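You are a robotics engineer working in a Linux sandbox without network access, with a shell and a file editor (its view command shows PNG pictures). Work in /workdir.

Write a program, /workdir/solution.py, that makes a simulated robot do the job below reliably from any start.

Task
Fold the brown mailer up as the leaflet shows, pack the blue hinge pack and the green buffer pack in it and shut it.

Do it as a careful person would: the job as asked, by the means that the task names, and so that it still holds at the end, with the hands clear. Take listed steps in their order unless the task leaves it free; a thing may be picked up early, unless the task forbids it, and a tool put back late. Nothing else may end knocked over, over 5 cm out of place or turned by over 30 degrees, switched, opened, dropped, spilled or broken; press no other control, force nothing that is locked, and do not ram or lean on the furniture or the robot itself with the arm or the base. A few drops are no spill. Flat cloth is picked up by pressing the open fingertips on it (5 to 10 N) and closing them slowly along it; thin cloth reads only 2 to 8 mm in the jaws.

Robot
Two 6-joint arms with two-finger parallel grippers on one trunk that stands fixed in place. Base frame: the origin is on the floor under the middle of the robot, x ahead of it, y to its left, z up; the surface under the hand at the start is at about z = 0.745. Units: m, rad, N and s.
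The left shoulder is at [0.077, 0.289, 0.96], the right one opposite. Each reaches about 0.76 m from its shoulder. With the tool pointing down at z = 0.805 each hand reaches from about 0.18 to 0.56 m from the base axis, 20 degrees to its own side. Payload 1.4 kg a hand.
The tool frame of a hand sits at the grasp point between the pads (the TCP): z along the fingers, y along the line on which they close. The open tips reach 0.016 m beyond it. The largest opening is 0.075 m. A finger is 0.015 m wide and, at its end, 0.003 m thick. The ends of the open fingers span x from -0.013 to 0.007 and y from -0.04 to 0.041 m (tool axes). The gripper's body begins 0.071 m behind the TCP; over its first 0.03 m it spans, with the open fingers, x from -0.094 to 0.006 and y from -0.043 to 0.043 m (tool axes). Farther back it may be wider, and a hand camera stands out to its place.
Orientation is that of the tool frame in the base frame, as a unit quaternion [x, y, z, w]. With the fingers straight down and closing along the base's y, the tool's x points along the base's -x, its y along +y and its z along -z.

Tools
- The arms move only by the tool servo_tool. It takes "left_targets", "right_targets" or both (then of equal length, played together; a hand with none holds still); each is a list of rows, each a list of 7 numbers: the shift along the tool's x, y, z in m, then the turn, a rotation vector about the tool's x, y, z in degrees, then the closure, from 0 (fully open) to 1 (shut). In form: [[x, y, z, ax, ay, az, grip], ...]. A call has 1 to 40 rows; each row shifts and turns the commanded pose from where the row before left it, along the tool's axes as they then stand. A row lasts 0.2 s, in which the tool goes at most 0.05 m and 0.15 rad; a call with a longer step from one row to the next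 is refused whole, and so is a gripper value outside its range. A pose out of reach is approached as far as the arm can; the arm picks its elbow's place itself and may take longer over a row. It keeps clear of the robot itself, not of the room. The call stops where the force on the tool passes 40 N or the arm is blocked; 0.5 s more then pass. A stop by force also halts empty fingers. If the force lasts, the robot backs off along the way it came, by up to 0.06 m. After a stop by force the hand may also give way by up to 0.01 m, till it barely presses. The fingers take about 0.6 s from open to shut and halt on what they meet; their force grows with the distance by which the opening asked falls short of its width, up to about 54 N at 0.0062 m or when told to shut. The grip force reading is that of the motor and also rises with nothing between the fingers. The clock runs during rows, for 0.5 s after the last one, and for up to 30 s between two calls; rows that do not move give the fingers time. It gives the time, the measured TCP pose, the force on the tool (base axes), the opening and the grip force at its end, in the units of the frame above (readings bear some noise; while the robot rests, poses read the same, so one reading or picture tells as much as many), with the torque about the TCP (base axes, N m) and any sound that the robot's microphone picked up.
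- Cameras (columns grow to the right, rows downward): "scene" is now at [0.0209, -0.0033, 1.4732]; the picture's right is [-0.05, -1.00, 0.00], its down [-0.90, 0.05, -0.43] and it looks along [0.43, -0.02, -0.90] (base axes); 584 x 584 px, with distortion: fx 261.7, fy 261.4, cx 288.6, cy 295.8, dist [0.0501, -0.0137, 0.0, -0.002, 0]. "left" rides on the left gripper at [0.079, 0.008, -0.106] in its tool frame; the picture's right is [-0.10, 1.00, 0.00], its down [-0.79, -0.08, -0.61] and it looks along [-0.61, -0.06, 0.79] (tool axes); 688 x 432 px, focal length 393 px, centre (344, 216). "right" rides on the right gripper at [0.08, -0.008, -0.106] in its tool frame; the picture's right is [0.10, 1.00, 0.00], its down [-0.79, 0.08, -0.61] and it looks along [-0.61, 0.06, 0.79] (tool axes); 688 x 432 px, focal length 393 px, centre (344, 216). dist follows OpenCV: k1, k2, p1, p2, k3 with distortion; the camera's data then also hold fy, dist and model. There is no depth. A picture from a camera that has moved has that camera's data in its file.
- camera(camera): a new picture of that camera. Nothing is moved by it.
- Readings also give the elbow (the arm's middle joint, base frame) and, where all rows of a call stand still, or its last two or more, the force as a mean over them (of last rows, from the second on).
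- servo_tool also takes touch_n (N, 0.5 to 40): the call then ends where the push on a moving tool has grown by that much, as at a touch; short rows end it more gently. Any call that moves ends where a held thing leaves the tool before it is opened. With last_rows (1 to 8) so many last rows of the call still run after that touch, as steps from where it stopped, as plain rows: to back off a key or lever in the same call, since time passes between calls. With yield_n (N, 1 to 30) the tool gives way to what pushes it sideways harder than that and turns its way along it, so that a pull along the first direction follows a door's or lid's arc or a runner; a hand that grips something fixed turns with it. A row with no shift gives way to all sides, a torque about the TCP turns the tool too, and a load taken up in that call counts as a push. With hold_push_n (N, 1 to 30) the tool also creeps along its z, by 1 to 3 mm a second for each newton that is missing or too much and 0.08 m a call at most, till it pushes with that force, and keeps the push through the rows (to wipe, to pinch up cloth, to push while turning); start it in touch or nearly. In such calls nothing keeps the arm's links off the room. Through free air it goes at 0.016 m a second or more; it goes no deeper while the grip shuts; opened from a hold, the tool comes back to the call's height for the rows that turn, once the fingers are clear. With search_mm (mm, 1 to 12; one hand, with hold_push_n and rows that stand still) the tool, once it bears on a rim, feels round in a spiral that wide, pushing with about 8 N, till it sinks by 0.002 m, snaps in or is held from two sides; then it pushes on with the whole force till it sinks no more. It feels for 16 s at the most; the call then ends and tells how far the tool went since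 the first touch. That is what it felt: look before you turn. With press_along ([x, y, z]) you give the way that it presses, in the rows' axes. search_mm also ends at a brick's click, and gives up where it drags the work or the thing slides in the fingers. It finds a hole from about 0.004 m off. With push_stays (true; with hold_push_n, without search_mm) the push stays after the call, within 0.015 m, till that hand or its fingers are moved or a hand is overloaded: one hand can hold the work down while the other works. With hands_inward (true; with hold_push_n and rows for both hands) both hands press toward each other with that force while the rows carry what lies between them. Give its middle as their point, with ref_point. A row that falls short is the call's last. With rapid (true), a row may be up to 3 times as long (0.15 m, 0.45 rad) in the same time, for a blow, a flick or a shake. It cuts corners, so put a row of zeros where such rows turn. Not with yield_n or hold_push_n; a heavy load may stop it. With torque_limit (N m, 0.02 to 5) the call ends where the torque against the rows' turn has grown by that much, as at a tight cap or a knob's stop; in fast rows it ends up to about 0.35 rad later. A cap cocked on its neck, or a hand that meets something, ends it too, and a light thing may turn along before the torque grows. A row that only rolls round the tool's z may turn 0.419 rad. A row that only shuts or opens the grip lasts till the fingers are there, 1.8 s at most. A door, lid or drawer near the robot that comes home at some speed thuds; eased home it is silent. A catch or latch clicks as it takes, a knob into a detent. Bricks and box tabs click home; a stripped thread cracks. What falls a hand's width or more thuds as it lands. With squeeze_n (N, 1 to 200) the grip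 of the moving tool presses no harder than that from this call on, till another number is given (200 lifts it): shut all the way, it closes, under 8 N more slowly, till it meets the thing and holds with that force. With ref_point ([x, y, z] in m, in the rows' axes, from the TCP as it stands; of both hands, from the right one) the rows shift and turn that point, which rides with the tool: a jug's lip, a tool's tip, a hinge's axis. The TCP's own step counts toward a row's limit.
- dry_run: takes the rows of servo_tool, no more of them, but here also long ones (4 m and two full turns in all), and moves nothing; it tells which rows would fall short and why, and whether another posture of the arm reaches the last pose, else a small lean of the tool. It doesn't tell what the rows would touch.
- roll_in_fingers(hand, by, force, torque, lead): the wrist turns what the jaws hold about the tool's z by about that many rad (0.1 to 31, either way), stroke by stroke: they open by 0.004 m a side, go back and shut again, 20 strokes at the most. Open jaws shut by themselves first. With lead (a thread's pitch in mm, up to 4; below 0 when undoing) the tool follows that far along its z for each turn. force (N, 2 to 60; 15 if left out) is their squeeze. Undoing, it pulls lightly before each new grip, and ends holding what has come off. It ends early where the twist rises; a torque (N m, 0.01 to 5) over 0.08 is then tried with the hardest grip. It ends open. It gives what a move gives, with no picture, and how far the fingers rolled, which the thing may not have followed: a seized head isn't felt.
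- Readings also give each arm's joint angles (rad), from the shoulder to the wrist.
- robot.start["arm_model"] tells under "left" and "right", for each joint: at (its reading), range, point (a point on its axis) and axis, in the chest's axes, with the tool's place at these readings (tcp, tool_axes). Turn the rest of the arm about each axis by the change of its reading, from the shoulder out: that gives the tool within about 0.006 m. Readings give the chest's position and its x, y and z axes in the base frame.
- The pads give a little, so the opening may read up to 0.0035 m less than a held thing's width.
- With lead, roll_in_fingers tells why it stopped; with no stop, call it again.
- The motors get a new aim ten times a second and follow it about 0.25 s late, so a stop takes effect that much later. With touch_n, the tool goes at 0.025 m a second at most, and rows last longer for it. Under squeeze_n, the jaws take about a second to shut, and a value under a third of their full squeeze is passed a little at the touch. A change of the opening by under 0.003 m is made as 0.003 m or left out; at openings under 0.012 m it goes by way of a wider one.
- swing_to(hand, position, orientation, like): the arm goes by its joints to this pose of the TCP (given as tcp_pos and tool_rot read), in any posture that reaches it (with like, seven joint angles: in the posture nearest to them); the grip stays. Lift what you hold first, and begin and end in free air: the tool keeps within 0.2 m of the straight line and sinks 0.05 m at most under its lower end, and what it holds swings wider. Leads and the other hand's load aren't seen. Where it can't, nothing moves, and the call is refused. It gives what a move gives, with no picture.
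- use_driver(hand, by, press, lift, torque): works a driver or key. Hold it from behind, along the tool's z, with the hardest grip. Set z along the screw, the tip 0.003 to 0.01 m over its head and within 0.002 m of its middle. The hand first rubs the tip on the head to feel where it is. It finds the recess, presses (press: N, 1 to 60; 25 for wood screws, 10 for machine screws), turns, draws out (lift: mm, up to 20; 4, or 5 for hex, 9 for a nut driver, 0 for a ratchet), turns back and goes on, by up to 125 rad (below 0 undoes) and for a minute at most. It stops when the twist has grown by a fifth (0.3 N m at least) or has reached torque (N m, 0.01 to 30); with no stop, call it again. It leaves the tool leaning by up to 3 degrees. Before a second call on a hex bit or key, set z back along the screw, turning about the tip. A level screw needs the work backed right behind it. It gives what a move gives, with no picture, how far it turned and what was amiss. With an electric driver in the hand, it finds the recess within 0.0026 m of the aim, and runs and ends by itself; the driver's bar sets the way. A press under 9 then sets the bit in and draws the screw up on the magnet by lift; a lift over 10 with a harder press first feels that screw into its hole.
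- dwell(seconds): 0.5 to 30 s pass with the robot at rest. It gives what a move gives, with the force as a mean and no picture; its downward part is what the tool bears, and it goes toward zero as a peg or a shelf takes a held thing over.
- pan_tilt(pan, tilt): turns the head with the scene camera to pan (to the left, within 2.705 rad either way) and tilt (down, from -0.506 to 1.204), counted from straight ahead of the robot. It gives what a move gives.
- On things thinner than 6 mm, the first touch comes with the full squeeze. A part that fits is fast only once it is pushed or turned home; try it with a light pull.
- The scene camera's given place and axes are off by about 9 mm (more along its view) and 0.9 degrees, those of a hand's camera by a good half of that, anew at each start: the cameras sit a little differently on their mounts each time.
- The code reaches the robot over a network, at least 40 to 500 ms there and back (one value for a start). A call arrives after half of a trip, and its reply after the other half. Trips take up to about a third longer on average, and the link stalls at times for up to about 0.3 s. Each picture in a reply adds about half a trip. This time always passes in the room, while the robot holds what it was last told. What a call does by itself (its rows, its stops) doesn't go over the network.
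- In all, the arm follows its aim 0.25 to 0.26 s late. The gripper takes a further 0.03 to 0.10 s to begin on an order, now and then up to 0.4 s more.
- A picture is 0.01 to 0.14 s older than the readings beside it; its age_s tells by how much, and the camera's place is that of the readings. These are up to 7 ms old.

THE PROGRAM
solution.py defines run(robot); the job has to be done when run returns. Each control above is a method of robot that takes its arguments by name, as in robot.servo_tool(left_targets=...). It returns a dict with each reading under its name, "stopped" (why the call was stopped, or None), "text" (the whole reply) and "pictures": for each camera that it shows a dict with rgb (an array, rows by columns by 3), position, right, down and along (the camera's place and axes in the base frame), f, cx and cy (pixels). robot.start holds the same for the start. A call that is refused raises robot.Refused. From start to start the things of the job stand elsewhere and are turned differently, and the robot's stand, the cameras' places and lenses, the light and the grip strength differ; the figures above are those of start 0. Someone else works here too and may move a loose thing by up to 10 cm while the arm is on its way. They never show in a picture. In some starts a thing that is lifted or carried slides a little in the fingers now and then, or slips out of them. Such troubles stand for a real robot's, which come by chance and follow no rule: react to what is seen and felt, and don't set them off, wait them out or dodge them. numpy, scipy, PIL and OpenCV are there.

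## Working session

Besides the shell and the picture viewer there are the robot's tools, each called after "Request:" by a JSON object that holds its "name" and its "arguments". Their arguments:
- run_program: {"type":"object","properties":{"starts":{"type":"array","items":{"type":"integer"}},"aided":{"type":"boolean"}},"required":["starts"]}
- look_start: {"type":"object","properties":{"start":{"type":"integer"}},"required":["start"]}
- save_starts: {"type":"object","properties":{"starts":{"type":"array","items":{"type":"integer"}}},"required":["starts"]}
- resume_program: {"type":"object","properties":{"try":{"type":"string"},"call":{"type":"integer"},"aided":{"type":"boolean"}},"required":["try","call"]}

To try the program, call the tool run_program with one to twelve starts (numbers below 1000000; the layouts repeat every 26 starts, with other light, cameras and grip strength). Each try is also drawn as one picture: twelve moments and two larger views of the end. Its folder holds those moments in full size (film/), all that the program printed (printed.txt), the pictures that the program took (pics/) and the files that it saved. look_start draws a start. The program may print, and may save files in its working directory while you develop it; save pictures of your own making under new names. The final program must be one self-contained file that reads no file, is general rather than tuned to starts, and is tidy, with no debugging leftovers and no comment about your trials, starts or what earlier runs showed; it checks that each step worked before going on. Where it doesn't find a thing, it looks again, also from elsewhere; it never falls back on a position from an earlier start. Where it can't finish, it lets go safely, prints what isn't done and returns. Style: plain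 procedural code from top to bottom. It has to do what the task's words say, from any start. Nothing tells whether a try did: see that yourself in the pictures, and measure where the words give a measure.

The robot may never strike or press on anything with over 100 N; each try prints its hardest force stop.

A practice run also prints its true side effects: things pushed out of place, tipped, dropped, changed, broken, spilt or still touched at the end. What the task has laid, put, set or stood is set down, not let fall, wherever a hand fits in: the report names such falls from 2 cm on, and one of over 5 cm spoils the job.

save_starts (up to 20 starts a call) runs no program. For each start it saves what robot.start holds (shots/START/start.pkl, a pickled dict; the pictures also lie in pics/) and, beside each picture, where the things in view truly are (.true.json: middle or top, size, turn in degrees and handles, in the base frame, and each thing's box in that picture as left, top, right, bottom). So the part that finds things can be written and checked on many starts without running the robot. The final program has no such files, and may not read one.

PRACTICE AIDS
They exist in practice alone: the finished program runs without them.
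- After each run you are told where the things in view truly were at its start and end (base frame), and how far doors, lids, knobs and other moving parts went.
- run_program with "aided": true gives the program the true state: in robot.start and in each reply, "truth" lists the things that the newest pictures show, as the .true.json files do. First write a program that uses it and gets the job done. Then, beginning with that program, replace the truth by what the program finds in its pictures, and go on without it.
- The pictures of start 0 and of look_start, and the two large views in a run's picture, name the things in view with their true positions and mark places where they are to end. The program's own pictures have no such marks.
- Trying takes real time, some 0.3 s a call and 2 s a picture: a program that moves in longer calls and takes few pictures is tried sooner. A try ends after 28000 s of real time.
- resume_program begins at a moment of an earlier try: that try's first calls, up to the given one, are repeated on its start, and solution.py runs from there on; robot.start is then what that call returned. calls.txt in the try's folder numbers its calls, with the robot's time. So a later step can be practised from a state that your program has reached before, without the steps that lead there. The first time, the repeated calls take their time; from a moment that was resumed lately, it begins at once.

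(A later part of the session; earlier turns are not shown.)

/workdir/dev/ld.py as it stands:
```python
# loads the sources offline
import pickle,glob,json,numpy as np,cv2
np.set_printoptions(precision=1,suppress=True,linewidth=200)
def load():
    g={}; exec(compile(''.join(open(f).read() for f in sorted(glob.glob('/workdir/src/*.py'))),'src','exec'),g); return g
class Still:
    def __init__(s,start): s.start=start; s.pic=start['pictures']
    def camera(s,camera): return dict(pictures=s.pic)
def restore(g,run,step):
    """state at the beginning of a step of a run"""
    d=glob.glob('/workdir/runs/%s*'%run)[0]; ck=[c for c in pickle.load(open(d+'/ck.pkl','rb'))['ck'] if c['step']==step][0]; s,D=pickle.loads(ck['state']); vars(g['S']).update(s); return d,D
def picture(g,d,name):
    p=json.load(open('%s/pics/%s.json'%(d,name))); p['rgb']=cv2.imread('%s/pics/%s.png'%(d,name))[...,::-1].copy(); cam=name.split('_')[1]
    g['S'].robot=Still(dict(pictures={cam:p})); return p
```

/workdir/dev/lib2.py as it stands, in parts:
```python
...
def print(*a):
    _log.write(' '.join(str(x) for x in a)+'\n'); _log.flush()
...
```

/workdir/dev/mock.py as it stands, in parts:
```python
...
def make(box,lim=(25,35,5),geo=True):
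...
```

```bash
cd /workdir; cat src/b_see.py
```

```text
# ------------------------------------------------------------------------------------- the cameras

def look(camera):
    """A new picture with its camera's lens and true place. The table's brightness is about 1."""
    picture = S.robot.camera(camera=camera)['pictures'][camera]
    colour = cv2.GaussianBlur(picture['rgb'].astype('float32'), (0, 0), 0.7)
    colour /= np.percentile(colour.mean(2), 80)
    axes = np.column_stack([picture['right'], picture['down'], picture['along']])
    view = SimpleNamespace(
        camera=camera, colour=colour, light=colour.mean(2), warm=colour[..., 0] - colour[..., 2],
        position=np.array(picture['position']) * 1000, axes=Rotation.from_matrix(axes).as_matrix(),
        lens=np.array([[picture['f'], 0, picture['cx']], [0, picture.get('fy', picture['f']), picture['cy']],
                       [0, 0, 1]], float), distortion=np.array(picture.get('dist', np.zeros(5)), float),
        clutter=np.zeros(colour.shape[:2], bool))
    if camera in HANDS:
        arm = S.arm[camera]
        if arm.mount is None:
            tool = Rotation.from_quat(S.reply[f'{camera}_tool_rot']).as_matrix()
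            offset = view.position - np.array(S.reply[f'{camera}_tcp_pos']) * 1000
            arm.mount = (tool.T @ offset - [0, 0, TIP], tool.T @ view.axes)
        view.joints = settled_joints(camera)
        view.position, view.axes = hand_camera(camera, view.joints, arm.errors)
    elif S.scene:
        view.position, view.axes, view.clutter = S.scene.position, S.scene.axes, S.scene.clutter
    return view


def camera_mount(hand, errors):
    position, axes = S.arm[hand].mount
    return position + errors[12:15], rotation(errors[15:18]) @ axes


def hand_camera(hand, joints, errors):
    position, tool, _ = forward(hand, joints + joint_errors(errors, joints))
    offset, axes = camera_mount(hand, errors)
    return position + tool @ offset, tool @ axes


def placed(view, position, axes):
    """The same view with its camera in another place."""
    return SimpleNamespace(**dict(vars(view), position=position, axes=axes))


def project(view, points):
    """Pixels of points; those that the lens cannot see are put far outside the picture."""
    seen = (points - view.position) @ view.axes
    depth = np.where(seen[..., 2] > 20, seen[..., 2], np.nan)
    x, y = seen[..., 0] / depth, seen[..., 1] / depth
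    k1, k2, p1, p2, k3 = view.distortion
    r2 = x * x + y * y
    radial = np.where(r2 < 3, 1 + k1 * r2 + k2 * r2 ** 2 + k3 * r2 ** 3, np.nan)
    bent = np.stack([x * radial + 2 * p1 * x * y + p2 * (r2 + 2 * x * x),
                     y * radial + 2 * p2 * x * y + p1 * (r2 + 2 * y * y)], axis=-1)
    return np.nan_to_num(bent * np.diag(view.lens)[:2] + view.lens[:2, 2], nan=-999)


def rays_of(view, pixels):
    flat = cv2.undistortPoints(np.array(pixels, float).reshape(-1, 1, 2), view.lens, view.distortion)
    return np.c_[flat[:, 0], np.ones(len(flat))] @ view.axes.T


def pick(image, pixels):
    return cv2.remap(image, pixels.astype('float32'), None, cv2.INTER_LINEAR)


def grown(mask, pixels):
    """A mask made wider, or narrower, by so many pixels."""
    change = cv2.dilate if pixels > 0 else cv2.erode
    return change(mask.astype('uint8'), np.ones((2 * abs(pixels) + 1,) * 2, 'uint8')) > 0


def shows_card(view, box, pixels):
    """For each pixel, whether a panel of the mailer lies on its ray."""
    rays, hit = rays_of(view, pixels), np.zeros(len(pixels), bool)
    for axes, origin, (normals, limits) in zip(*panel_frames(box), PANEL_SIDES):
        start, runs = (view.position - origin) @ axes, rays @ axes
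        depth = (np.copysign(1.5, start[2]) - start[2]) / (runs[:, 2] + 1e-12)
        hit |= (depth > 0) & ((start[:2] + depth[:, None] * runs[:, :2]) @ normals.T < limits + 0.01).all(1)
    return hit


def edge_points(view, box):
    """Points on the edges of the panels' faces that look at the camera, and the edges' directions."""
    axes, origins = (part[EDGE_PANEL] for part in panel_frames(box))
    points, faces = np.einsum('nij,nj->ni', axes, EDGE_POINT) + origins, axes[:, :, 2]
    points += 1.5 * faces * np.sign(np.sum((view.position - points) * faces, axis=1))[:, None]
    return points, np.cross(np.einsum('nij,nj->ni', axes, EDGE_NORMAL), faces)


def rim(view, box, margin):
    """The edge points on the mailer's outline in a picture: indices, pixels and outward normals."""
    points, directions = edge_points(view, box)
    pixels = project(view, points)
    runs = project(view, points + directions) - pixels
    lengths = np.linalg.norm(runs, axis=1)
    normals = runs[:, ::-1] * [1, -1] / (lengths[:, None] + 1e-9)
    normals[shows_card(view, box, pixels + 0.8 * normals)] *= -1
    free = (lengths > 0.1) & (pixels > 6).all(1) & (pixels < np.array(view.light.shape[::-1]) - 7).all(1)
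    for distance in (-2, -0.8, 0.8, margin):
        free &= shows_card(view, box, pixels + distance * normals) == (distance < 0)
    return np.flatnonzero(free), pixels[free], normals[free]


def robust_step(slopes, shifts, scale, spread, towards=0):
    """The change of some parameters that best explains shifts of edges, heedless of outliers."""
    step = np.zeros(len(spread))
    for _ in range(10):
        weighted = slopes / (1 + ((shifts - slopes @ step) / max(0.5, scale)) ** 2)[:, None]
        information = slopes.T @ weighted
        step = np.linalg.solve(information + np.diag(1 / spread ** 2),
                               weighted.T @ shifts + towards / spread ** 2)
    return step, information, np.sum(np.abs(shifts - slopes @ step) < 1)


# ---------------------------------------------------------------- measuring the arms by the blank

# Where a hand stands to picture the blank (x from the robot, y from the blank), and how it points.
LOOKS = [((320, 110, 170), (0, 0, 0)), ((350, 50, 100), (0, 0, -30)),
         ((340, 130, 130), (-90, 30, 0)), ((370, 170, 160), (0, 0, -90)),
         ((430, 130, 120), (-90, 15, -100)), ((320, 100, 100), (-90, 15, -70)),
         ((360, 20, 150), (-60, 25, -20)), ((420, 170, 90), (-90, 45, -30)),
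         ((380, 200, 120), (0, 25, -60)), ((340, 70, 140), (0, 10, 20))]
BLANK = flat_blank(0, 0, 0, 0)


def match_blank(view, box, reach, turn):
    """How well, and where near a place, the flat blank fits the picture laid out on the table."""
    grid = np.arange(-350 - reach, 351 + reach, 4.0)
    x, y = np.meshgrid(grid + box['x'], grid + box['y'], indexing='ij')
    pixels = project(view, np.stack([x, y, np.full_like(x, box['z'] + 3)], axis=-1))
    light = pick(view.light, pixels)
    lit, warmth = light > 0.45, pick(view.warm, pixels) / np.maximum(light, 0.45)
    require(lit.any(), f'the {view.camera} camera does not see the table')
    low, high = np.percentile(warmth[lit], (15, 90))
    card = ((np.clip((warmth - low) / (high - low + 1e-6), 0, 1) - 0.5) * lit).astype('float32')
    matches = []
    for yaw in box['yaw'] + np.arange(-turn, turn + 0.1, 1.5):
        shape = np.zeros((176, 176), 'uint8')
        for *_, outline in PANELS.values():
            corners = np.array(outline) @ rot_z(yaw)[:2, :2].T + 350
            cv2.fillPoly(shape, [np.int32(corners[:, ::-1] * 4)], 1, shift=4)
        template = np.float32(2.0 * shape - grown(shape, 8))
        scores = cv2.matchTemplate(card, template, cv2.TM_CCORR) / shape.sum()
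        row, column = np.unravel_index(scores.argmax(), scores.shape)
        matches.append((scores.max(), box['x'] + 4 * row - reach, box['y'] + 4 * column - reach, yaw))
    score, x, y, yaw = max(matches)
    return score, flat_blank(x, y, box['z'], yaw)


def seen_from(box, position, axes):
    box_axes, origin = frame_of(box)
    return box_axes.T @ (position - origin), box_axes.T @ axes


def blank_edges(view, reach):
    """The blank's outline in a picture, with the shift from each point to the edge that is seen."""
    indices, pixels, normals = rim(view, BLANK, np.clip(reach, 3, 8))
    if len(indices) == 0:
        return indices, pixels, normals, np.zeros(0)
    steps = np.arange(-reach - 7, reach + 7.1, 0.5)
    across = pixels[:, None] + normals[:, None] * steps[:, None]
    warm, lit = pick(view.warm, across), pick(view.light, across) > 0.45
    drop = (warm[:, 12:-16] - warm[:, 16:-12]) * (lit[:, 22:-6] | lit[:, 28:]) * lit[:, :-28]
    best = drop.argmax(1)
    middle = np.clip(best, 1, drop.shape[1] - 2)
    before, peak, after = (drop[np.arange(len(best)), middle + k] for k in (-1, 0, 1))
    between = np.clip((after - before) / np.maximum(2 * peak - before - after, 1e-6), -1, 1)
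    shifts = steps[14 + best] + between / 4
    found = drop.max(1) > 0.05
    return indices[found], pixels[found], normals[found], shifts[found]


def sight_blank(view):
    """The view with its camera placed in the blank's frame by the blank's edges, or None."""
    view = placed(view, *seen_from(S.box, view.position, view.axes))
    view = placed(view, *seen_from(match_blank(view, BLANK, 60, 7.5)[1], view.position, view.axes))
    for reach in (24, 16, 10, 6, 4, 3):
        indices, pixels, normals, shifts = blank_edges(view, reach)
        if len(indices) < 40:
            return None
        points = edge_points(view, BLANK)[0][indices]
        nudged = [placed(view, view.position + d[:3], rotation(d[3:]) @ view.axes) for d in np.eye(6) / 100]
        slopes = np.column_stack([np.sum((project(each, points) - pixels) * normals, axis=1) * 100
                                  for each in nudged])
        step, information, fitting = robust_step(slopes, shifts, reach / 6, vec(10, 10, 10, 3, 3, 3))
        view = placed(view, view.position + step[:3], rotation(step[3:]) @ view.axes)
    view.covariance = 4 * np.linalg.inv(information + 1e-4 * np.eye(6))
    return view if fitting > max(40, 0.6 * len(indices)) else None


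def fingertip_pixels(view, errors):
    """Where the open fingertips belong in a hand camera's picture."""
    half = OPEN / 2 + 1.2
    return project(placed(view, *camera_mount(view.camera, errors)), np.array([[4, -half, 0], [4, half, 0]]))


def find_fingertips(views):
    """The tops of the two dark shapes that stay put in a hand camera's pictures."""
    light, tips = np.percentile([view.light for view in views], 85, axis=0), []
    for left, top in np.int32(fingertip_pixels(views[0], np.zeros(18)) - [65, 70]):
        window = cv2.resize(np.float32(light[top:top + 150, left:left + 130]), None, fx=4, fy=4)
        dark = window < (np.percentile(window, 3) + np.median(window[:80])) / 2
        labels = cv2.connectedComponents(dark.astype('uint8'))[1]
        require(labels[-1].any(), 'a fingertip is not in sight')
        rows, columns = np.nonzero(labels == np.bincount(labels[-1][labels[-1] > 0]).argmax())
        column = columns[rows < rows.min() + 10].mean()
        tips.append((left + (column + 0.5) / 4 - 0.5, top + rows.min() / 4 - 0.5))
    return np.array(tips)


def adjust(sightings, fingertips, rough):
    """Finds the errors of both arms and the blank's place that explain the hand cameras' pictures."""
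    spread = np.r_[np.tile([1.5] * 3 + [3] * 3 + [0.7] * 6 + [4] * 3 + [0.7] * 3, 2), 10, 10, 0.7, 1.5]
    prior = np.r_[np.zeros(36), rough['x'], rough['y'], TABLE, rough['yaw']]
    weights = []
    for view in sightings:
        jacobian = forward(view.camera, view.joints)[2] * np.radians(0.07) * np.repeat([1, 57.3], 3)[:, None]
        covariance = view.covariance + jacobian @ jacobian.T + np.diag(np.repeat([0.3, 0.04], 3) ** 2)
        weights.append(np.linalg.cholesky(np.linalg.inv(covariance)).T)

    def misfit(values):
        errors, parts = dict(left=values[:18], right=values[18:36]), [(values - prior) / spread]
        for view, weight in zip(sightings, weights):
            camera = hand_camera(view.camera, view.joints, errors[view.camera])
            position, axes = seen_from(flat_blank(*values[36:]), *camera)
            miss = weight @ np.r_[view.position - position, rotation_vector(view.axes @ axes.T)]
            parts.append(miss / (1 + miss @ miss / 30) ** 0.25 if len(sightings) > 6 else miss)
        for view, tips in fingertips:
            parts.append((fingertip_pixels(view, errors[view.camera]) - tips).ravel() / 0.7)
        return np.concatenate(parts)

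    place = [S.box[key] for key in ('x', 'y', 'z', 'yaw')]
    values = np.r_[S.arm['left'].errors, S.arm['right'].errors, place]
    result = least_squares(misfit, values, x_scale=spread, max_nfev=8)
    S.arm['left'].errors, S.arm['right'].errors = result.x[:18], result.x[18:36]
    S.box = flat_blank(*result.x[36:])
    return result.fun[40:].std()


def find_blank():
    """The flat blank's rough place, looked for with the head turned several ways if need be."""
    pan, tilt = S.robot.start['head pan, tilt']
    for turn, nod in ((0, 0), (0.3, -0.15), (-0.3, -0.15)):
        S.reply = S.robot.pan_tilt(pan=pan + turn, tilt=tilt + nod)
        score, box = match_blank(look('scene'), flat_blank(380, 20, TABLE, 0), 200, 21)
        if score > 0.3:
            return box
    raise RuntimeError('the flat mailer is not to be seen')


def calibrate():
    """The arms lie some degrees off their readings; the blank serves as a gauge to measure that."""
    S.scene = None
    for hand in HANDS:
        park(hand)
    S.box = rough = find_blank()
    sightings, fingertips = [], []
    for hand in HANDS:
        views = []
        for (x, y, z), attitude in LOOKS:
            go(hand, at((x - rough['x'], y, z), pointing(*attitude), OPEN))
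            views.append(look(hand))
            sightings += filter(None, [sight_blank(views[-1])])
            if len(views) in (1, 3):
                adjust(sightings, fingertips, rough)
        park(hand)
        require(sum(view.camera == hand for view in sightings) >= 6, f'the {hand} camera sees too little')
        fingertips.append((views[0], find_fingertips(views)))
    misfit = adjust(sightings, fingertips, rough)
    view = look('scene')
    now = match_blank(view, rough, 120, 9)[1]
    require(np.hypot(now['x'] - rough['x'], now['y'] - rough['y']) < 7, 'the mailer has been moved')
    require(misfit < 2, 'the pictures of the blank do not agree')
    view = sight_blank(view)
    require(view, 'the edges of the blank are not to be seen')
    for camera in (*HANDS, 'scene'):
        learn_tones(next(sighting for sighting in sightings + [view] if sighting.camera == camera))
    axes, origin = frame_of(S.box)
    S.scene = SimpleNamespace(position=origin + axes @ view.position, axes=axes @ view.axes,
                              clutter=grown((brownness(view) > 0.35) & ~grown(silhouette(view, BLANK), 3), 1))
    S.lead = 'left' if S.box['y'] < 0 else 'right'


# ---------------------------------------------------------------- following the mailer as it folds

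def silhouette(view, box):
    mask = np.zeros(view.light.shape, 'uint8')
    for axes, origin, (*_, outline) in zip(*panel_frames(box), PANELS.values()):
        corners = project(view, np.array(outline) @ axes[:, :2].T + origin)
        cv2.fillPoly(mask, [np.int32(np.round(corners * 16))], 1, shift=4)
    return mask > 0


def learn_tones(sighting):
    """Notes how warm the colours of the table and of the card are to a camera."""
    card, lit = silhouette(sighting, BLANK), sighting.light > 0.45
    warmth = sighting.warm / np.maximum(sighting.light, 0.1)
    table = grown(card, 12) & ~grown(card, 3)
    S.tones[sighting.camera] = [np.median(warmth[part & lit]) for part in (table, grown(card, -2))]


def brownness(view):
    """About 0 on the table and 1 on card."""
    table, card = S.tones[view.camera]
    return (view.warm - table * view.light) / np.maximum(view.light, 0.2) / (card - table)


def evidence(view):
    """Above 0 where a pixel speaks for card, below 0 where it speaks against it."""
    return np.float32(np.clip(brownness(view) * 1.25, 0, 1) - 0.5) * ~view.clutter


def match_mailer(view, box, reach, turn):
    """The mailer's state, shifted and turned to where its silhouette fits the picture best."""
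    field, middle = np.pad(evidence(view), reach), vec(box['x'], box['y'], box['z'] + 50)
    scale = (project(view, middle + np.eye(3)[:2]) - project(view, middle)).T
    matches = []
    for yaw in box['yaw'] + np.arange(-turn, turn + 0.1, 3):
        mask = np.uint8(silhouette(view, dict(box, yaw=yaw)))
        left, top, width, height = cv2.boundingRect(mask)
        scores = cv2.matchTemplate(field[top:top + height + 2 * reach, left:left + width + 2 * reach],
                                   np.float32(mask[top:top + height, left:left + width]), cv2.TM_CCORR)
        row, column = np.unravel_index(scores.argmax(), scores.shape)
        matches.append((scores.max(), *np.linalg.solve(scale, vec(column - reach, row - reach)), yaw))
    _, x, y, yaw = max(matches)
    return dict(box, x=box['x'] + x, y=box['y'] + y, yaw=yaw)


def fit_mailer(view, box, slack):
    """Fits the mailer's place and the creases that have slack; also gives the share of edges that fit."""
    prior, slack = box, dict(slack, x=30, y=30, yaw=10)
    brown, warm = np.float32(brownness(view)), np.float32(view.warm - S.tones[view.camera][0] * view.light)
    for reach in (6, 5, 4, 3, 2, 2, 2):
        indices, pixels, normals = rim(view, box, 2.5)
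        steps = np.arange(-reach - 3, reach + 3.1, 0.25)
        across = pixels[:, None] + normals[:, None] * steps[:, None]
        warmth, card = pick(warm, across), pick(brown, across)
        drop = (warmth[:, 8:-16] - warmth[:, 16:-8]) * (card[:, 24:] < 0.4) * (card[:, :-24] > 0.5)
        found = (drop.max(1) > 0.03) & (pick(np.float32(view.clutter), across).max(1) < 0.5)
        nudged = [edge_points(view, dict(box, **{name: box[name] + 0.1}))[0][indices] for name in slack]
        slopes = np.column_stack([np.sum((project(view, p) - pixels) * normals, axis=1) * 10 for p in nudged])
        towards = vec(*(prior[name] - box[name] for name in slack))
        step, _, fitting = robust_step(slopes[found], steps[12 + drop.argmax(1)][found], reach / 3,
                                       vec(*slack.values()), towards)
        box = dict(box, **{name: box[name] + change for name, change in zip(slack, step)})
    return box, fitting / len(indices)


def likeliest(view, boxes):
    field = evidence(view)
    return max(boxes, key=lambda box: field[silhouette(view, box)].sum())


def survey(*guesses):
    """Parks both hands and finds the mailer anew. Each guess is a way that some creases may now stand.

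    Those creases are measured, too, unless the best guess has them exactly flat or exactly square.
    """
    for hand in HANDS:
        park(hand)
    for reach, turn in ((20, 9), (60, 30)):
        view = look('scene')
        boxes = [match_mailer(view, dict(S.box, **guess), reach, turn) for guess in guesses or [{}]]
        box = likeliest(view, boxes)
        slack = {name: 6 if 5 < box[name] < 85 and name != 'front' else 2
                 for name in PANELS if box[name] not in (0, 90)}
        box, share = fit_mailer(view, box, slack)
        if share > 0.45:
            S.box.update({name: box[name] for name in {'x', 'y', 'yaw', 'back'}.union(*guesses)})
            return view
    raise RuntimeError('the mailer does not look as it should')
```

```bash
cd /workdir; cat > dev/t9.py <<'EOF'
# which drag postures reach and clear the lid
import sys; sys.path.insert(0,'/workdir/dev')
from mock import *
g=make((420,0,0),geo=False); S=g['S']; P=g['pointing']; at=g['at']
tools=[(0,38,0),(-30,42,0),(-45,42,-10),(-60,45,-20),(-60,55,-30),(-90,45,0),(-90,20,0),(-90,55,-30)]
print(tools)
for y in (130,150,170,190,220,260,330,420,480):
    row=[]
    for x in (-220,-160,-100,-40,20,80,140,200):
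        s=''
        for k,t in enumerate(tools):
            ok=all(g['can_take']('left',at((x,y,z),P(*t))) for z in (15,75))
            s+=str(k) if ok else '.'
        row.append(s)
    print(y,' '.join(row))
EOF
python3 dev/t9.py
```

```text
[(0, 38, 0), (-30, 42, 0), (-45, 42, -10), (-60, 45, -20), (-60, 55, -30), (-90, 45, 0), (-90, 20, 0), (-90, 55, -30)]
130 0....567 01234567 01234567 01234..7 ....4... ........ ........ ........
150 0....567 01234567 01234567 012345.7 .1..45.. .....5.. .....5.. ........
170 0....567 0.234567 01234567 012345.7 .1..45.7 ....45.7 ....4..7 ....4...
190 0....567 0.234567 01234567 01234567 01234567 .1234567 ..234... ..234...
220 .....567 0.234567 01234567 01234567 01234567 .1234567 .1234... 01234...
260 ...34567 ..234567 01234567 01234567 01234567 01234567 01234... 01234...
330 .1234567 .1234567 01234567 01234567 01234567 01234.6. 01234... 01234...
420 01234567 01234567 01234567 0123456. 01234.6. 01234.6. 01234... 012.....
480 0123456. 0123456. 01234.6. 01234.6. 01234.6. 01234... 012..... 01......
```

```bash
cd /workdir; grep -h "PACK .* scene" runs/07[37]*/log.txt runs/063*/log.txt runs/059*/log.txt | sed 's/.*true (array(\[//; s/\]), /,/; s/)//' | awk -F, '{printf "(%d,%d,%d) ", $1,$2,$4}'; echo; grep -c drag_pack:2 runs/07[37]*/log.txt runs/063*/log.txt runs/059*/log.txt | grep -v ':0'; cat dev/hooks.py
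```

```text
(348,323,32) (312,-319,173) (462,352,106) (408,324,179) (493,-348,19) (494,-349,19) (492,-349,19) (494,-351,19) (494,-352,20) (442,324,172) (402,-375,12) (437,366,166) (432,-331,180) (369,412,104) (306,-272,4) (355,419,107) (323,-235,12) (389,262,149) (392,-436,6) (422,366,93) (421,366,93) (421,366,93) (417,366,93) (415,366,93) (374,351,152) (391,410,149) (466,-347,176) (487,432,175) (402,393,1) (497,-226,4) (408,-295,5) (478,328,160) (505,-380,3) (357,414,106) (325,-235,12) (389,261,149) (391,-396,5) (421,330,102) (431,-326,149) (374,352,152) (468,-345,176) (308,473,142) (335,-231,175) (487,434,175) (499,-224,4) (579,-179,6) (579,-179,6) (585,-190,6) (466,-320,1) (379,459,170) (428,-240,7) (448,364,93) (490,-331,173) (479,327,160) (506,-380,3) (367,262,75) (379,-398,179) (361,496,20) (369,325,42) (471,-216,10) (405,-300,10) (488,432,175) (441,173,179) (441,173,179) (431,339,162) (350,297,157) (420,-378,177) (395,407,4) (408,-294,31) (449,363,93) (490,-332,173) (370,420,146) (417,-274,176) (319,391,2) (368,-272,2) (478,327,160) (505,-381,3) (444,-40,173) (444,-40,173) (369,387,135) (389,-333,24) (367,263,75) (378,-435,179) (366,327,169) (363,-360,180) (362,493,19) (468,-217,9) (437,423,83) (418,-274,11) (372,321,99) (382,-374,162) (358,348,66) (385,-326,2) (377,457,171) (428,-234,9) (428,-235,4) (435,364,166) (429,-332,180) (369,439,102) (307,-271,4) (398,-280,179) (397,-269,170) (435,313,89) (370,-307,173) (375,-280,174) (375,350,152) (465,-347,176) 
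runs/073_start39/log.txt:1
runs/077_start65/log.txt:4
runs/077_start76/log.txt:2

# ==== development hooks
import pickle, sys, traceback
np.set_printoptions(precision=1,suppress=True,linewidth=200)
D=SimpleNamespace(calls=0,log=open('log.txt','w'),ck=[],ang={},true0=None,blank=None,raw=None,things={},surveys=[],last='')
def log(*a): D.log.write(' '.join(str(x) for x in a)+'\n'); D.log.flush()
def _ab(n):
    w=n.split(); return {'front':'F','back':'B','lid':'Lid','tuck':'Tuck'}.get(n) or w[0][0]+{'front':'fe','back':'be','outer':'O','top':'T','inner':'I','wing':'W'}[w[1]]
_TN={'front wall':'F','back wall':'B','lid':'Lid','tuck flap':'Tuck'}
for _s in HANDS: _TN.update({_s+' '+a:_s[0]+b for a,b in (('front ear','fe'),('back ear','be'),('outer wall','O'),('wall top','T'),('inner wall','I'),('lid wing','W'))})
class Proxy:
    def __init__(s,r): s._r=r; s.start=r.start; s.Refused=r.Refused; s.note(r.start)
    def note(s,r):
        t=r.get('truth')
        if t is None: return
        for x in (t['things'] if isinstance(t,dict) else t):
            n=x['name'].replace('brown mailer ','')
            if n in _TN and 'now' in x: D.ang[_TN[n]]=x['now']
            if n=='brown mailer': D.raw=(np.array(x['centre'])*1e3,x['yaw']+90,x['tilt'])
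            if n in PACKS: D.things[n]=(np.array(x['centre'])*1e3,x['yaw']+90,x['tilt'])
    def __getattr__(s,name):
        def f(**kw):
            D.calls+=1
            try: r=getattr(s._r,name)(**kw)
            except s.Refused as e: log('  ! REFUSED',D.calls,name,e); raise
            s.note(r)
            extra=[l for l in r['text'].split('\n') if l and not l.startswith(('time_s','left_','right_','left joints','right joints','chest','head pan','stopped','stops so far','pictures','camera'))] if name!='camera' else []
            if r.get('stopped') or extra: log('  !',D.calls,r.get('stopped') or '',extra)
            return r
        return f
def _inbox(t):
    c=rot_z(D.blank[1]-D.true0[1])@(t[0]-D.true0[0])+D.blank[0] if D.true0 else t[0]; a,o=frame_of(S.box); return a.T@(c-o),t[1]-(D.true0[1]-D.blank[1] if D.true0 else 0)-S.box['yaw'],t[2]
def _state(full=False):
    if D.raw is None: return ''
    p,y,t=_inbox(D.raw); now={n:round(a) for n,a in D.ang.items()}; old=D.last or {}
    s='box %s %.0f%s '%(np.round(p).astype(int),y,' TILT %d'%t if t>2 else '')+' '.join('%s=%d'%(n,a) for n,a in sorted(now.items()) if (a if full else abs(a-old.get(n,0))>1))
    D.last={n:(a if full or abs(a-old.get(n,0))>1 else old.get(n,0)) for n,a in now.items()}; return s
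def _caller():
    f=sys._getframe(2)
    while f.f_code.co_name in ('pinch','<genexpr>','go'): f=f.f_back
    return '%s:%d'%(f.f_code.co_name,f.f_lineno-f.f_code.co_firstlineno)
_go,_wait,_survey,_attempt,_run,_require,_fit,_find,_adjust=go,wait,survey,attempt,run,require,fit_mailer,find_pack,adjust
def go(hand,*way,**kw):
    c=_caller(); _go(hand,*way,**kw); p,R=pose_at(hand,settled_joints(hand)); a=aim(hand); e=p-a.position; w=[x for x in way if x.position is not None]
    short=np.linalg.norm(w[-1].position-a.position) if w else 0
    if c.startswith('park') and np.linalg.norm(e)<4: return
    log('%d t=%.0f %s %s'%(D.calls,S.reply['time_s'],hand[0],c),np.round(p).astype(int),'e',np.round(e).astype(int),'%.0f'%np.linalg.norm(rotation_vector(R@a.tool.T)),'F',np.round(S.reply[hand+'_ft_force']).astype(int),'op %.0f'%opening(hand),'SHORT %.0f'%short if short>2 else '','|',_state())
def wait(seconds):
    _wait(seconds)
    if seconds>1: log('%d   wait %g |'%(D.calls,seconds),_state())
def fit_mailer(view,box,slack):
    b,q=_fit(view,box,slack); m=silhouette(view,b); e=evidence(view); D.q='q=%.2f miss=%d extra=%d'%(q,np.sum((e<0)&grown(m,-1)),np.sum((e>0)&grown(m,20)&~grown(m,1)))
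    if q<=.45: log('  POOR FIT',D.q)
    return b,q
def survey(*g):
    old=dict(S.box); c=_caller()
    try: v=_survey(*g)
    finally: D.surveys.append(dict(call=D.calls,box=old,guesses=g,ang=dict(D.ang)))
    log('%d SURVEY %s at %.0f %.0f %.1f moved %.0f %.0f'%(D.calls,c,S.box['x'],S.box['y'],S.box['yaw'],S.box['x']-old['x'],S.box['y']-old['y']),D.q,' '.join('%s=%.0f'%(_ab(n),S.box[n]) for n in PANELS if S.box[n] not in (0,90)),'\n      TRUE',_state(True))
    return v
def find_pack(view,name):
    r=_find(view,name); t=D.things.get(name)
    log('%d PACK'%D.calls,name,view.camera,r and np.array(r),'true',t and (rot_z(D.blank[1]-D.true0[1])@(t[0]-D.true0[0])+D.blank[0],round((t[1]+D.blank[1]-D.true0[1])%180),t[2])); return r
def adjust(s,f,rough):
    r=_adjust(s,f,rough)
    if len(f)==2:
        log('ADJUST',len(s),'misfit %.2f'%r,{k:round(S.box[k],1) for k in ('x','y','z','yaw')},D.raw,*[(h,S.arm[h].errors) for h in HANDS])
        if D.raw: D.true0=D.raw; D.blank=(frame_of(S.box)[1],S.box['yaw'])
    return r
def require(c,t):
    if not c: log('%d FAILED'%D.calls,t)
    _require(c,t)
def checkpoint(tag):
    D.ck.append(dict(tag=tag,call=D.calls,t=S.reply['time_s'],step=D.step,state=pickle.dumps(({k:v for k,v in vars(S).items() if k not in ('robot','reply')},{k:getattr(D,k) for k in ('ang','true0','blank','raw','things')}))))
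    pickle.dump(dict(ck=D.ck,surveys=D.surveys),open('ck.pkl','wb'))
def attempt(step,*a):
    D.step=[i for i,s in enumerate(_ALL) if s[1:]==(step,*a)][0]; log('== STEP',D.step,step.__name__,*a,'call',D.calls,'t=%.0f'%S.reply['time_s']); checkpoint('step'); r=_attempt(step,*a)
    for n,t in D.things.items():
        if step is pack and n==a[0]: log('   PLACED',*_inbox(t))
    return r
_ALL=list(STEPS); _set_up=set_up
def set_up(robot):
    if RESUME is None: return _set_up(robot)
    ck=pickle.loads(RESUME); assert abs(ck['t']-robot.start['time_s'])<8,(ck['t'],robot.start['time_s'])
    s,d=pickle.loads(ck['state']); vars(S).update(s); vars(D).update(d); D.calls=ck['call']; S.robot=robot; S.reply=robot.start
    if 'left_joint angles' not in S.reply: _wait(0.5)
def run(robot):
    STEPS[:]=_ALL[pickle.loads(RESUME)['step'] if RESUME else 0:UNTIL]
    try: _run(Proxy(robot)); log('== END t=%.0f'%S.reply['time_s'],_state(True))
    except BaseException: log(traceback.format_exc()); raise
    finally: checkpoint('end')
_ml=measure_lid
def measure_lid(h):
    r=_ml(h); log('%d LID'%D.calls,r,'true',D.ang.get('Lid')); return r
_spot,_oij=spot_of,offset_in_jaws
def spot_of(v,n):
    r=_spot(v,n); t=D.things.get(n); log('%d SPOT'%D.calls,n[:5],r,'true',t and '%s %.0f %.0f'%_inbox(t)); return r
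def offset_in_jaws(h,n):
    r=_oij(h,n); t=D.things.get(n); log('%d INJAWS'%D.calls,r,'true',t and _inbox(t)[0]*[1,SIDE[h],1]-where(h),t and t[2]); return r
```

```bash
cd /workdir; for d in runs/077*; do echo "## $d"; grep -E "SURVEY (draw_in|raise_end)" $d/log.txt | cut -c1-110 | head -9; done
```

```text
## runs/077_start53
58 SURVEY raise_end_walls:2 at 423 -6 3.4 moved -0 0 q=0.96 miss=16 extra=0  
65 SURVEY draw_in_blank:12 at 350 -6 -1.0 moved 2 0 q=0.78 miss=1 extra=4  
72 SURVEY draw_in_blank:12 at 318 -6 -3.4 moved 6 1 q=0.71 miss=145 extra=14  
79 SURVEY draw_in_blank:12 at 303 -5 -4.3 moved 7 1 q=0.68 miss=650 extra=7  
114 SURVEY raise_end_walls:7 at 303 -5 -4.4 moved 0 0 q=0.68 miss=644 extra=7 lbe=36 
## runs/077_start57
58 SURVEY raise_end_walls:2 at 304 80 1.2 moved -0 -0 q=0.77 miss=846 extra=0  
78 SURVEY raise_end_walls:7 at 304 80 1.3 moved 0 0 q=0.78 miss=847 extra=0 rbe=36 
100 SURVEY raise_end_walls:11 at 410 93 -1.0 moved 2 5 q=0.78 miss=0 extra=2 F=48 B=76 Lid=1 rbe=8 
## runs/077_start58
58 SURVEY raise_end_walls:2 at 374 -90 -2.2 moved 0 -0 q=0.97 miss=13 extra=0  
65 SURVEY draw_in_blank:12 at 333 -89 -4.3 moved 9 0 q=0.79 miss=7 extra=0  
72 SURVEY draw_in_blank:12 at 308 -89 -5.6 moved 4 1 q=0.78 miss=189 extra=0  
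92 SURVEY raise_end_walls:7 at 308 -88 -5.6 moved 0 0 q=0.77 miss=184 extra=0 lbe=36 
114 SURVEY raise_end_walls:11 at 407 -107 0.3 moved -1 -3 q=0.83 miss=0 extra=0 F=48 B=75 Lid=1 lbe=8 
## runs/077_start59
58 SURVEY raise_end_walls:2 at 422 27 0.2 moved 0 0 q=0.96 miss=9 extra=0  
65 SURVEY draw_in_blank:12 at 312 26 0.9 moved -36 -1 q=0.68 miss=96 extra=4  
72 SURVEY draw_in_blank:12 at 298 26 1.8 moved 5 -0 q=0.65 miss=640 extra=10  
92 SURVEY raise_end_walls:7 at 298 26 1.7 moved 0 -0 q=0.65 miss=634 extra=6 rbe=36 
114 SURVEY raise_end_walls:11 at 412 42 -1.5 moved 4 7 q=0.87 miss=0 extra=1 F=49 B=76 Lid=1 rbe=8 
## runs/077_start61
56 SURVEY raise_end_walls:2 at 419 -4 2.9 moved 0 -0 q=0.96 miss=8 extra=0  
63 SURVEY draw_in_blank:12 at 351 -4 0.6 moved 5 1 q=0.78 miss=0 extra=4  
70 SURVEY draw_in_blank:12 at 320 -4 -0.5 moved 8 -0 q=0.78 miss=0 extra=4  
77 SURVEY draw_in_blank:12 at 301 -4 -1.3 moved 4 -0 q=0.66 miss=338 extra=7  
97 SURVEY raise_end_walls:7 at 301 -4 -1.3 moved 0 0 q=0.66 miss=341 extra=7 lbe=36 
119 SURVEY raise_end_walls:11 at 409 -12 1.0 moved 1 -1 q=0.87 miss=1 extra=9 F=48 B=75 Lid=1 lbe=8 
## runs/077_start64
58 SURVEY raise_end_walls:2 at 324 124 -0.3 moved -0 -0 q=0.96 miss=6 extra=0  
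65 SURVEY draw_in_blank:12 at 309 105 -1.4 moved 6 2 q=0.81 miss=177 extra=0  
92 SURVEY raise_end_walls:7 at 309 105 -1.4 moved 0 -0 q=0.80 miss=171 extra=0 rbe=36 
114 SURVEY raise_end_walls:11 at 409 111 -0.3 moved 1 3 q=0.83 miss=0 extra=5 F=47 B=76 Lid=1 rbe=8 
## runs/077_start65
58 SURVEY raise_end_walls:2 at 443 114 -2.2 moved -0 -0 q=0.95 miss=11 extra=0  
65 SURVEY draw_in_blank:12 at 315 110 -1.9 moved -44 4 q=0.63 miss=838 extra=11  
72 SURVEY draw_in_blank:12 at 302 99 -2.8 moved 5 1 q=0.68 miss=1416 extra=5  
99 SURVEY raise_end_walls:7 at 302 99 -2.6 moved 1 0 q=0.68 miss=1395 extra=3 rbe=36 
121 SURVEY raise_end_walls:11 at 410 98 -0.2 moved 2 -2 q=0.91 miss=1 extra=5 F=49 B=72 Lid=1 rbe=8 
## runs/077_start66
58 SURVEY raise_end_walls:2 at 369 120 -0.9 moved -0 0 q=0.96 miss=15 extra=1  
65 SURVEY draw_in_blank:12 at 337 110 -1.3 moved 15 4 q=0.81 miss=16 extra=0  
72 SURVEY draw_in_blank:12 at 316 104 -1.4 moved 10 2 q=0.78 miss=1 extra=0  
79 SURVEY draw_in_blank:12 at 304 100 -1.2 moved 8 1 q=0.78 miss=331 extra=1  
106 SURVEY raise_end_walls:7 at 304 100 -1.1 moved 0 0 q=0.77 miss=333 extra=1 rbe=36 
128 SURVEY raise_end_walls:11 at 406 100 0.9 moved -2 -3 q=0.82 miss=0 extra=3 F=47 B=75 Lid=1 rbe=8 
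## runs/077_start69
56 SURVEY raise_end_walls:2 at 430 15 -1.2 moved -0 -0 q=0.96 miss=8 extra=0  
63 SURVEY draw_in_blank:12 at 354 13 2.9 moved 2 -2 q=0.75 miss=1 extra=2  
70 SURVEY draw_in_blank:12 at 322 12 5.2 moved 8 -1 q=0.68 miss=126 extra=15  
77 SURVEY draw_in_blank:12 at 303 11 6.5 moved 4 -0 q=0.65 miss=702 extra=6  
104 SURVEY raise_end_walls:7 at 302 11 6.5 moved -0 -0 q=0.64 miss=699 extra=9 rbe=36 
126 SURVEY raise_end_walls:11 at 407 24 1.1 moved -1 -5 q=0.89 miss=0 extra=4 F=48 B=75 Lid=1 rbe=8 
## runs/077_start72
56 SURVEY raise_end_walls:2 at 436 -23 0.4 moved -0 0 q=0.95 miss=14 extra=1  
63 SURVEY draw_in_blank:12 at 353 -22 -3.7 moved -2 1 q=0.70 miss=2 extra=2  
70 SURVEY draw_in_blank:12 at 317 -21 -6.6 moved 3 1 q=0.66 miss=576 extra=11  
77 SURVEY draw_in_blank:12 at 298 -21 -7.6 moved 3 0 q=0.64 miss=1307 extra=1  
97 SURVEY raise_end_walls:7 at 298 -21 -7.7 moved 0 0 q=0.63 miss=1308 extra=1 lbe=36 
119 SURVEY raise_end_walls:11 at 400 -38 -1.0 moved -8 3 q=0.88 miss=0 extra=8 F=46 B=73 Lid=1 lbe=8 
## runs/077_start74
56 SURVEY raise_end_walls:2 at 373 -84 -1.2 moved -0 -0 q=0.95 miss=11 extra=6  
63 SURVEY draw_in_blank:12 at 331 -85 -3.3 moved 8 -0 q=0.78 miss=4 extra=0  
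70 SURVEY draw_in_blank:12 at 310 -84 -4.1 moved 7 1 q=0.77 miss=189 extra=0  
90 SURVEY raise_end_walls:7 at 310 -84 -4.1 moved 0 0 q=0.76 miss=188 extra=0 lbe=36 
112 SURVEY raise_end_walls:11 at 407 -97 -0.8 moved -1 -0 q=0.82 miss=1 extra=0 F=47 B=75 Lid=1 lbe=8 
## runs/077_start76
58 SURVEY raise_end_walls:2 at 376 142 3.6 moved 0 -0 q=0.96 miss=8 extra=0  
65 SURVEY draw_in_blank:12 at 333 118 0.1 moved 6 4 q=0.79 miss=0 extra=0  
72 SURVEY draw_in_blank:12 at 310 104 -1.8 moved 5 1 q=0.77 miss=531 extra=0  
99 SURVEY raise_end_walls:7 at 311 105 -1.5 moved 1 1 q=0.77 miss=501 extra=1 rbe=36 
121 SURVEY raise_end_walls:11 at 406 112 -0.8 moved -2 4 q=0.84 miss=0 extra=11 F=47 B=74 Lid=1 rbe=8 
```

```bash
cd /workdir; for d in runs/077* runs/073*; do echo -n "$(basename $d): "; grep -E "SURVEY (centre_mailer|fold_tuck:1|fold_wing:3|tip_lid|shut_lid)" $d/log.txt | awk '{printf "%s(%s,%s,%.0f) ", substr($3,1,1),$5,$6,$7}'; echo; done
```

```text
077_start53: 
077_start57: c(408,93,0) c(417,-0,0) f(417,-0,0) f(417,2,1) f(417,2,1) f(418,2,0) t(419,2,0) s(419,1,0) 
077_start58: c(401,-106,-1) c(415,0,-0) f(415,0,-0) f(412,-2,1) f(412,-2,1) f(414,-3,0) t(416,-3,1) s(416,-3,1) 
077_start59: c(398,39,1) c(416,-1,0) f(416,-1,0) f(414,1,1) f(414,1,1) f(415,0,0) t(418,2,2) s(418,2,2) 
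077_start61: c(399,-7,0) c(418,-3,0) f(418,-3,0) f(417,-1,1) f(417,-1,1) f(420,-2,0) t(425,4,4) s(424,3,4) 
077_start64: c(401,115,1) c(417,0,0) f(417,0,0) f(415,2,1) f(415,2,1) f(416,2,1) t(415,2,1) s(415,2,1) 
077_start65: c(402,95,1) c(418,1,-0) f(562,-53,-4) f(561,-50,-4) f(560,-50,-4) f(561,-50,-4) f(565,-54,-7) 
077_start66: c(395,100,2) c(420,2,0) f(421,2,0) f(419,4,1) f(419,4,1) f(424,-0,-2) t(425,0,-2) s(425,-1,-2) 
077_start69: c(385,19,2) c(419,-1,0) f(419,-1,0) f(418,-1,1) f(418,-1,1) f(419,-1,1) t(420,-1,1) s(420,-1,0) 
077_start72: c(389,-32,-2) c(419,-1,-0) f(419,-1,-0) f(419,-1,0) f(419,-1,0) f(419,-0,-0) t(420,-0,0) s(419,-1,-0) 
077_start74: c(406,-98,-2) c(416,-1,-0) f(416,-1,-0) f(414,-2,1) f(414,-1,1) f(416,-2,0) t(419,-1,1) s(419,-1,1) 
077_start76: c(404,110,0) c(415,-2,0) f(415,-2,0) f(414,2,1) f(413,2,1) f(416,2,-0) t(417,2,0) s(417,2,0) 
073_start26: c(386,-31,-0) c(420,-2,-0) f(420,-2,-0) f(420,-2,-0) f(419,-2,-0) f(420,-3,-0) t(423,-2,1) s(423,-2,0) 
073_start27: c(399,-21,-1) c(421,-4,0) 
073_start28: c(397,-26,-0) c(418,-1,-1) f(417,-1,-1) f(417,1,0) f(417,1,0) f(418,1,-0) t(422,2,2) s(422,1,1) 
073_start29: c(400,22,2) c(419,-0,0) f(420,-0,0) f(419,0,1) f(419,-0,1) f(419,0,1) t(420,1,2) s(420,1,2) 
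073_start30: c(395,78,2) c(417,1,0) f(417,1,0) f(415,3,1) f(415,3,1) f(418,1,-0) t(421,4,2) s(420,4,1) 
073_start31: c(403,91,1) c(417,3,0) f(417,3,-0) f(416,4,1) f(416,4,1) f(416,5,1) t(417,5,1) s(417,5,1) 
073_start32: c(397,-93,-2) c(418,-1,-0) f(418,-1,-0) f(417,-2,0) f(417,-2,1) f(417,-3,0) t(418,-4,0) s(418,-3,1) 
073_start33: c(397,32,1) c(418,-1,0) 
073_start35: c(399,-10,-0) c(418,-1,-0) f(420,-2,-1) f(419,-1,0) f(419,-1,0) f(423,-3,-2) t(429,2,3) s(429,2,3) s(422,5,-4) 
073_start39: c(398,119,2) c(417,2,0) f(417,2,0) f(416,3,1) f(416,3,1) f(419,1,-1) t(420,1,-1) s(420,0,-1) 
073_start46: c(401,-26,0) c(418,-2,-0) f(418,-2,-0) f(417,-0,0) f(417,-0,0) f(418,-1,0) t(419,-1,0) s(418,-1,0) 
073_start50: 
```

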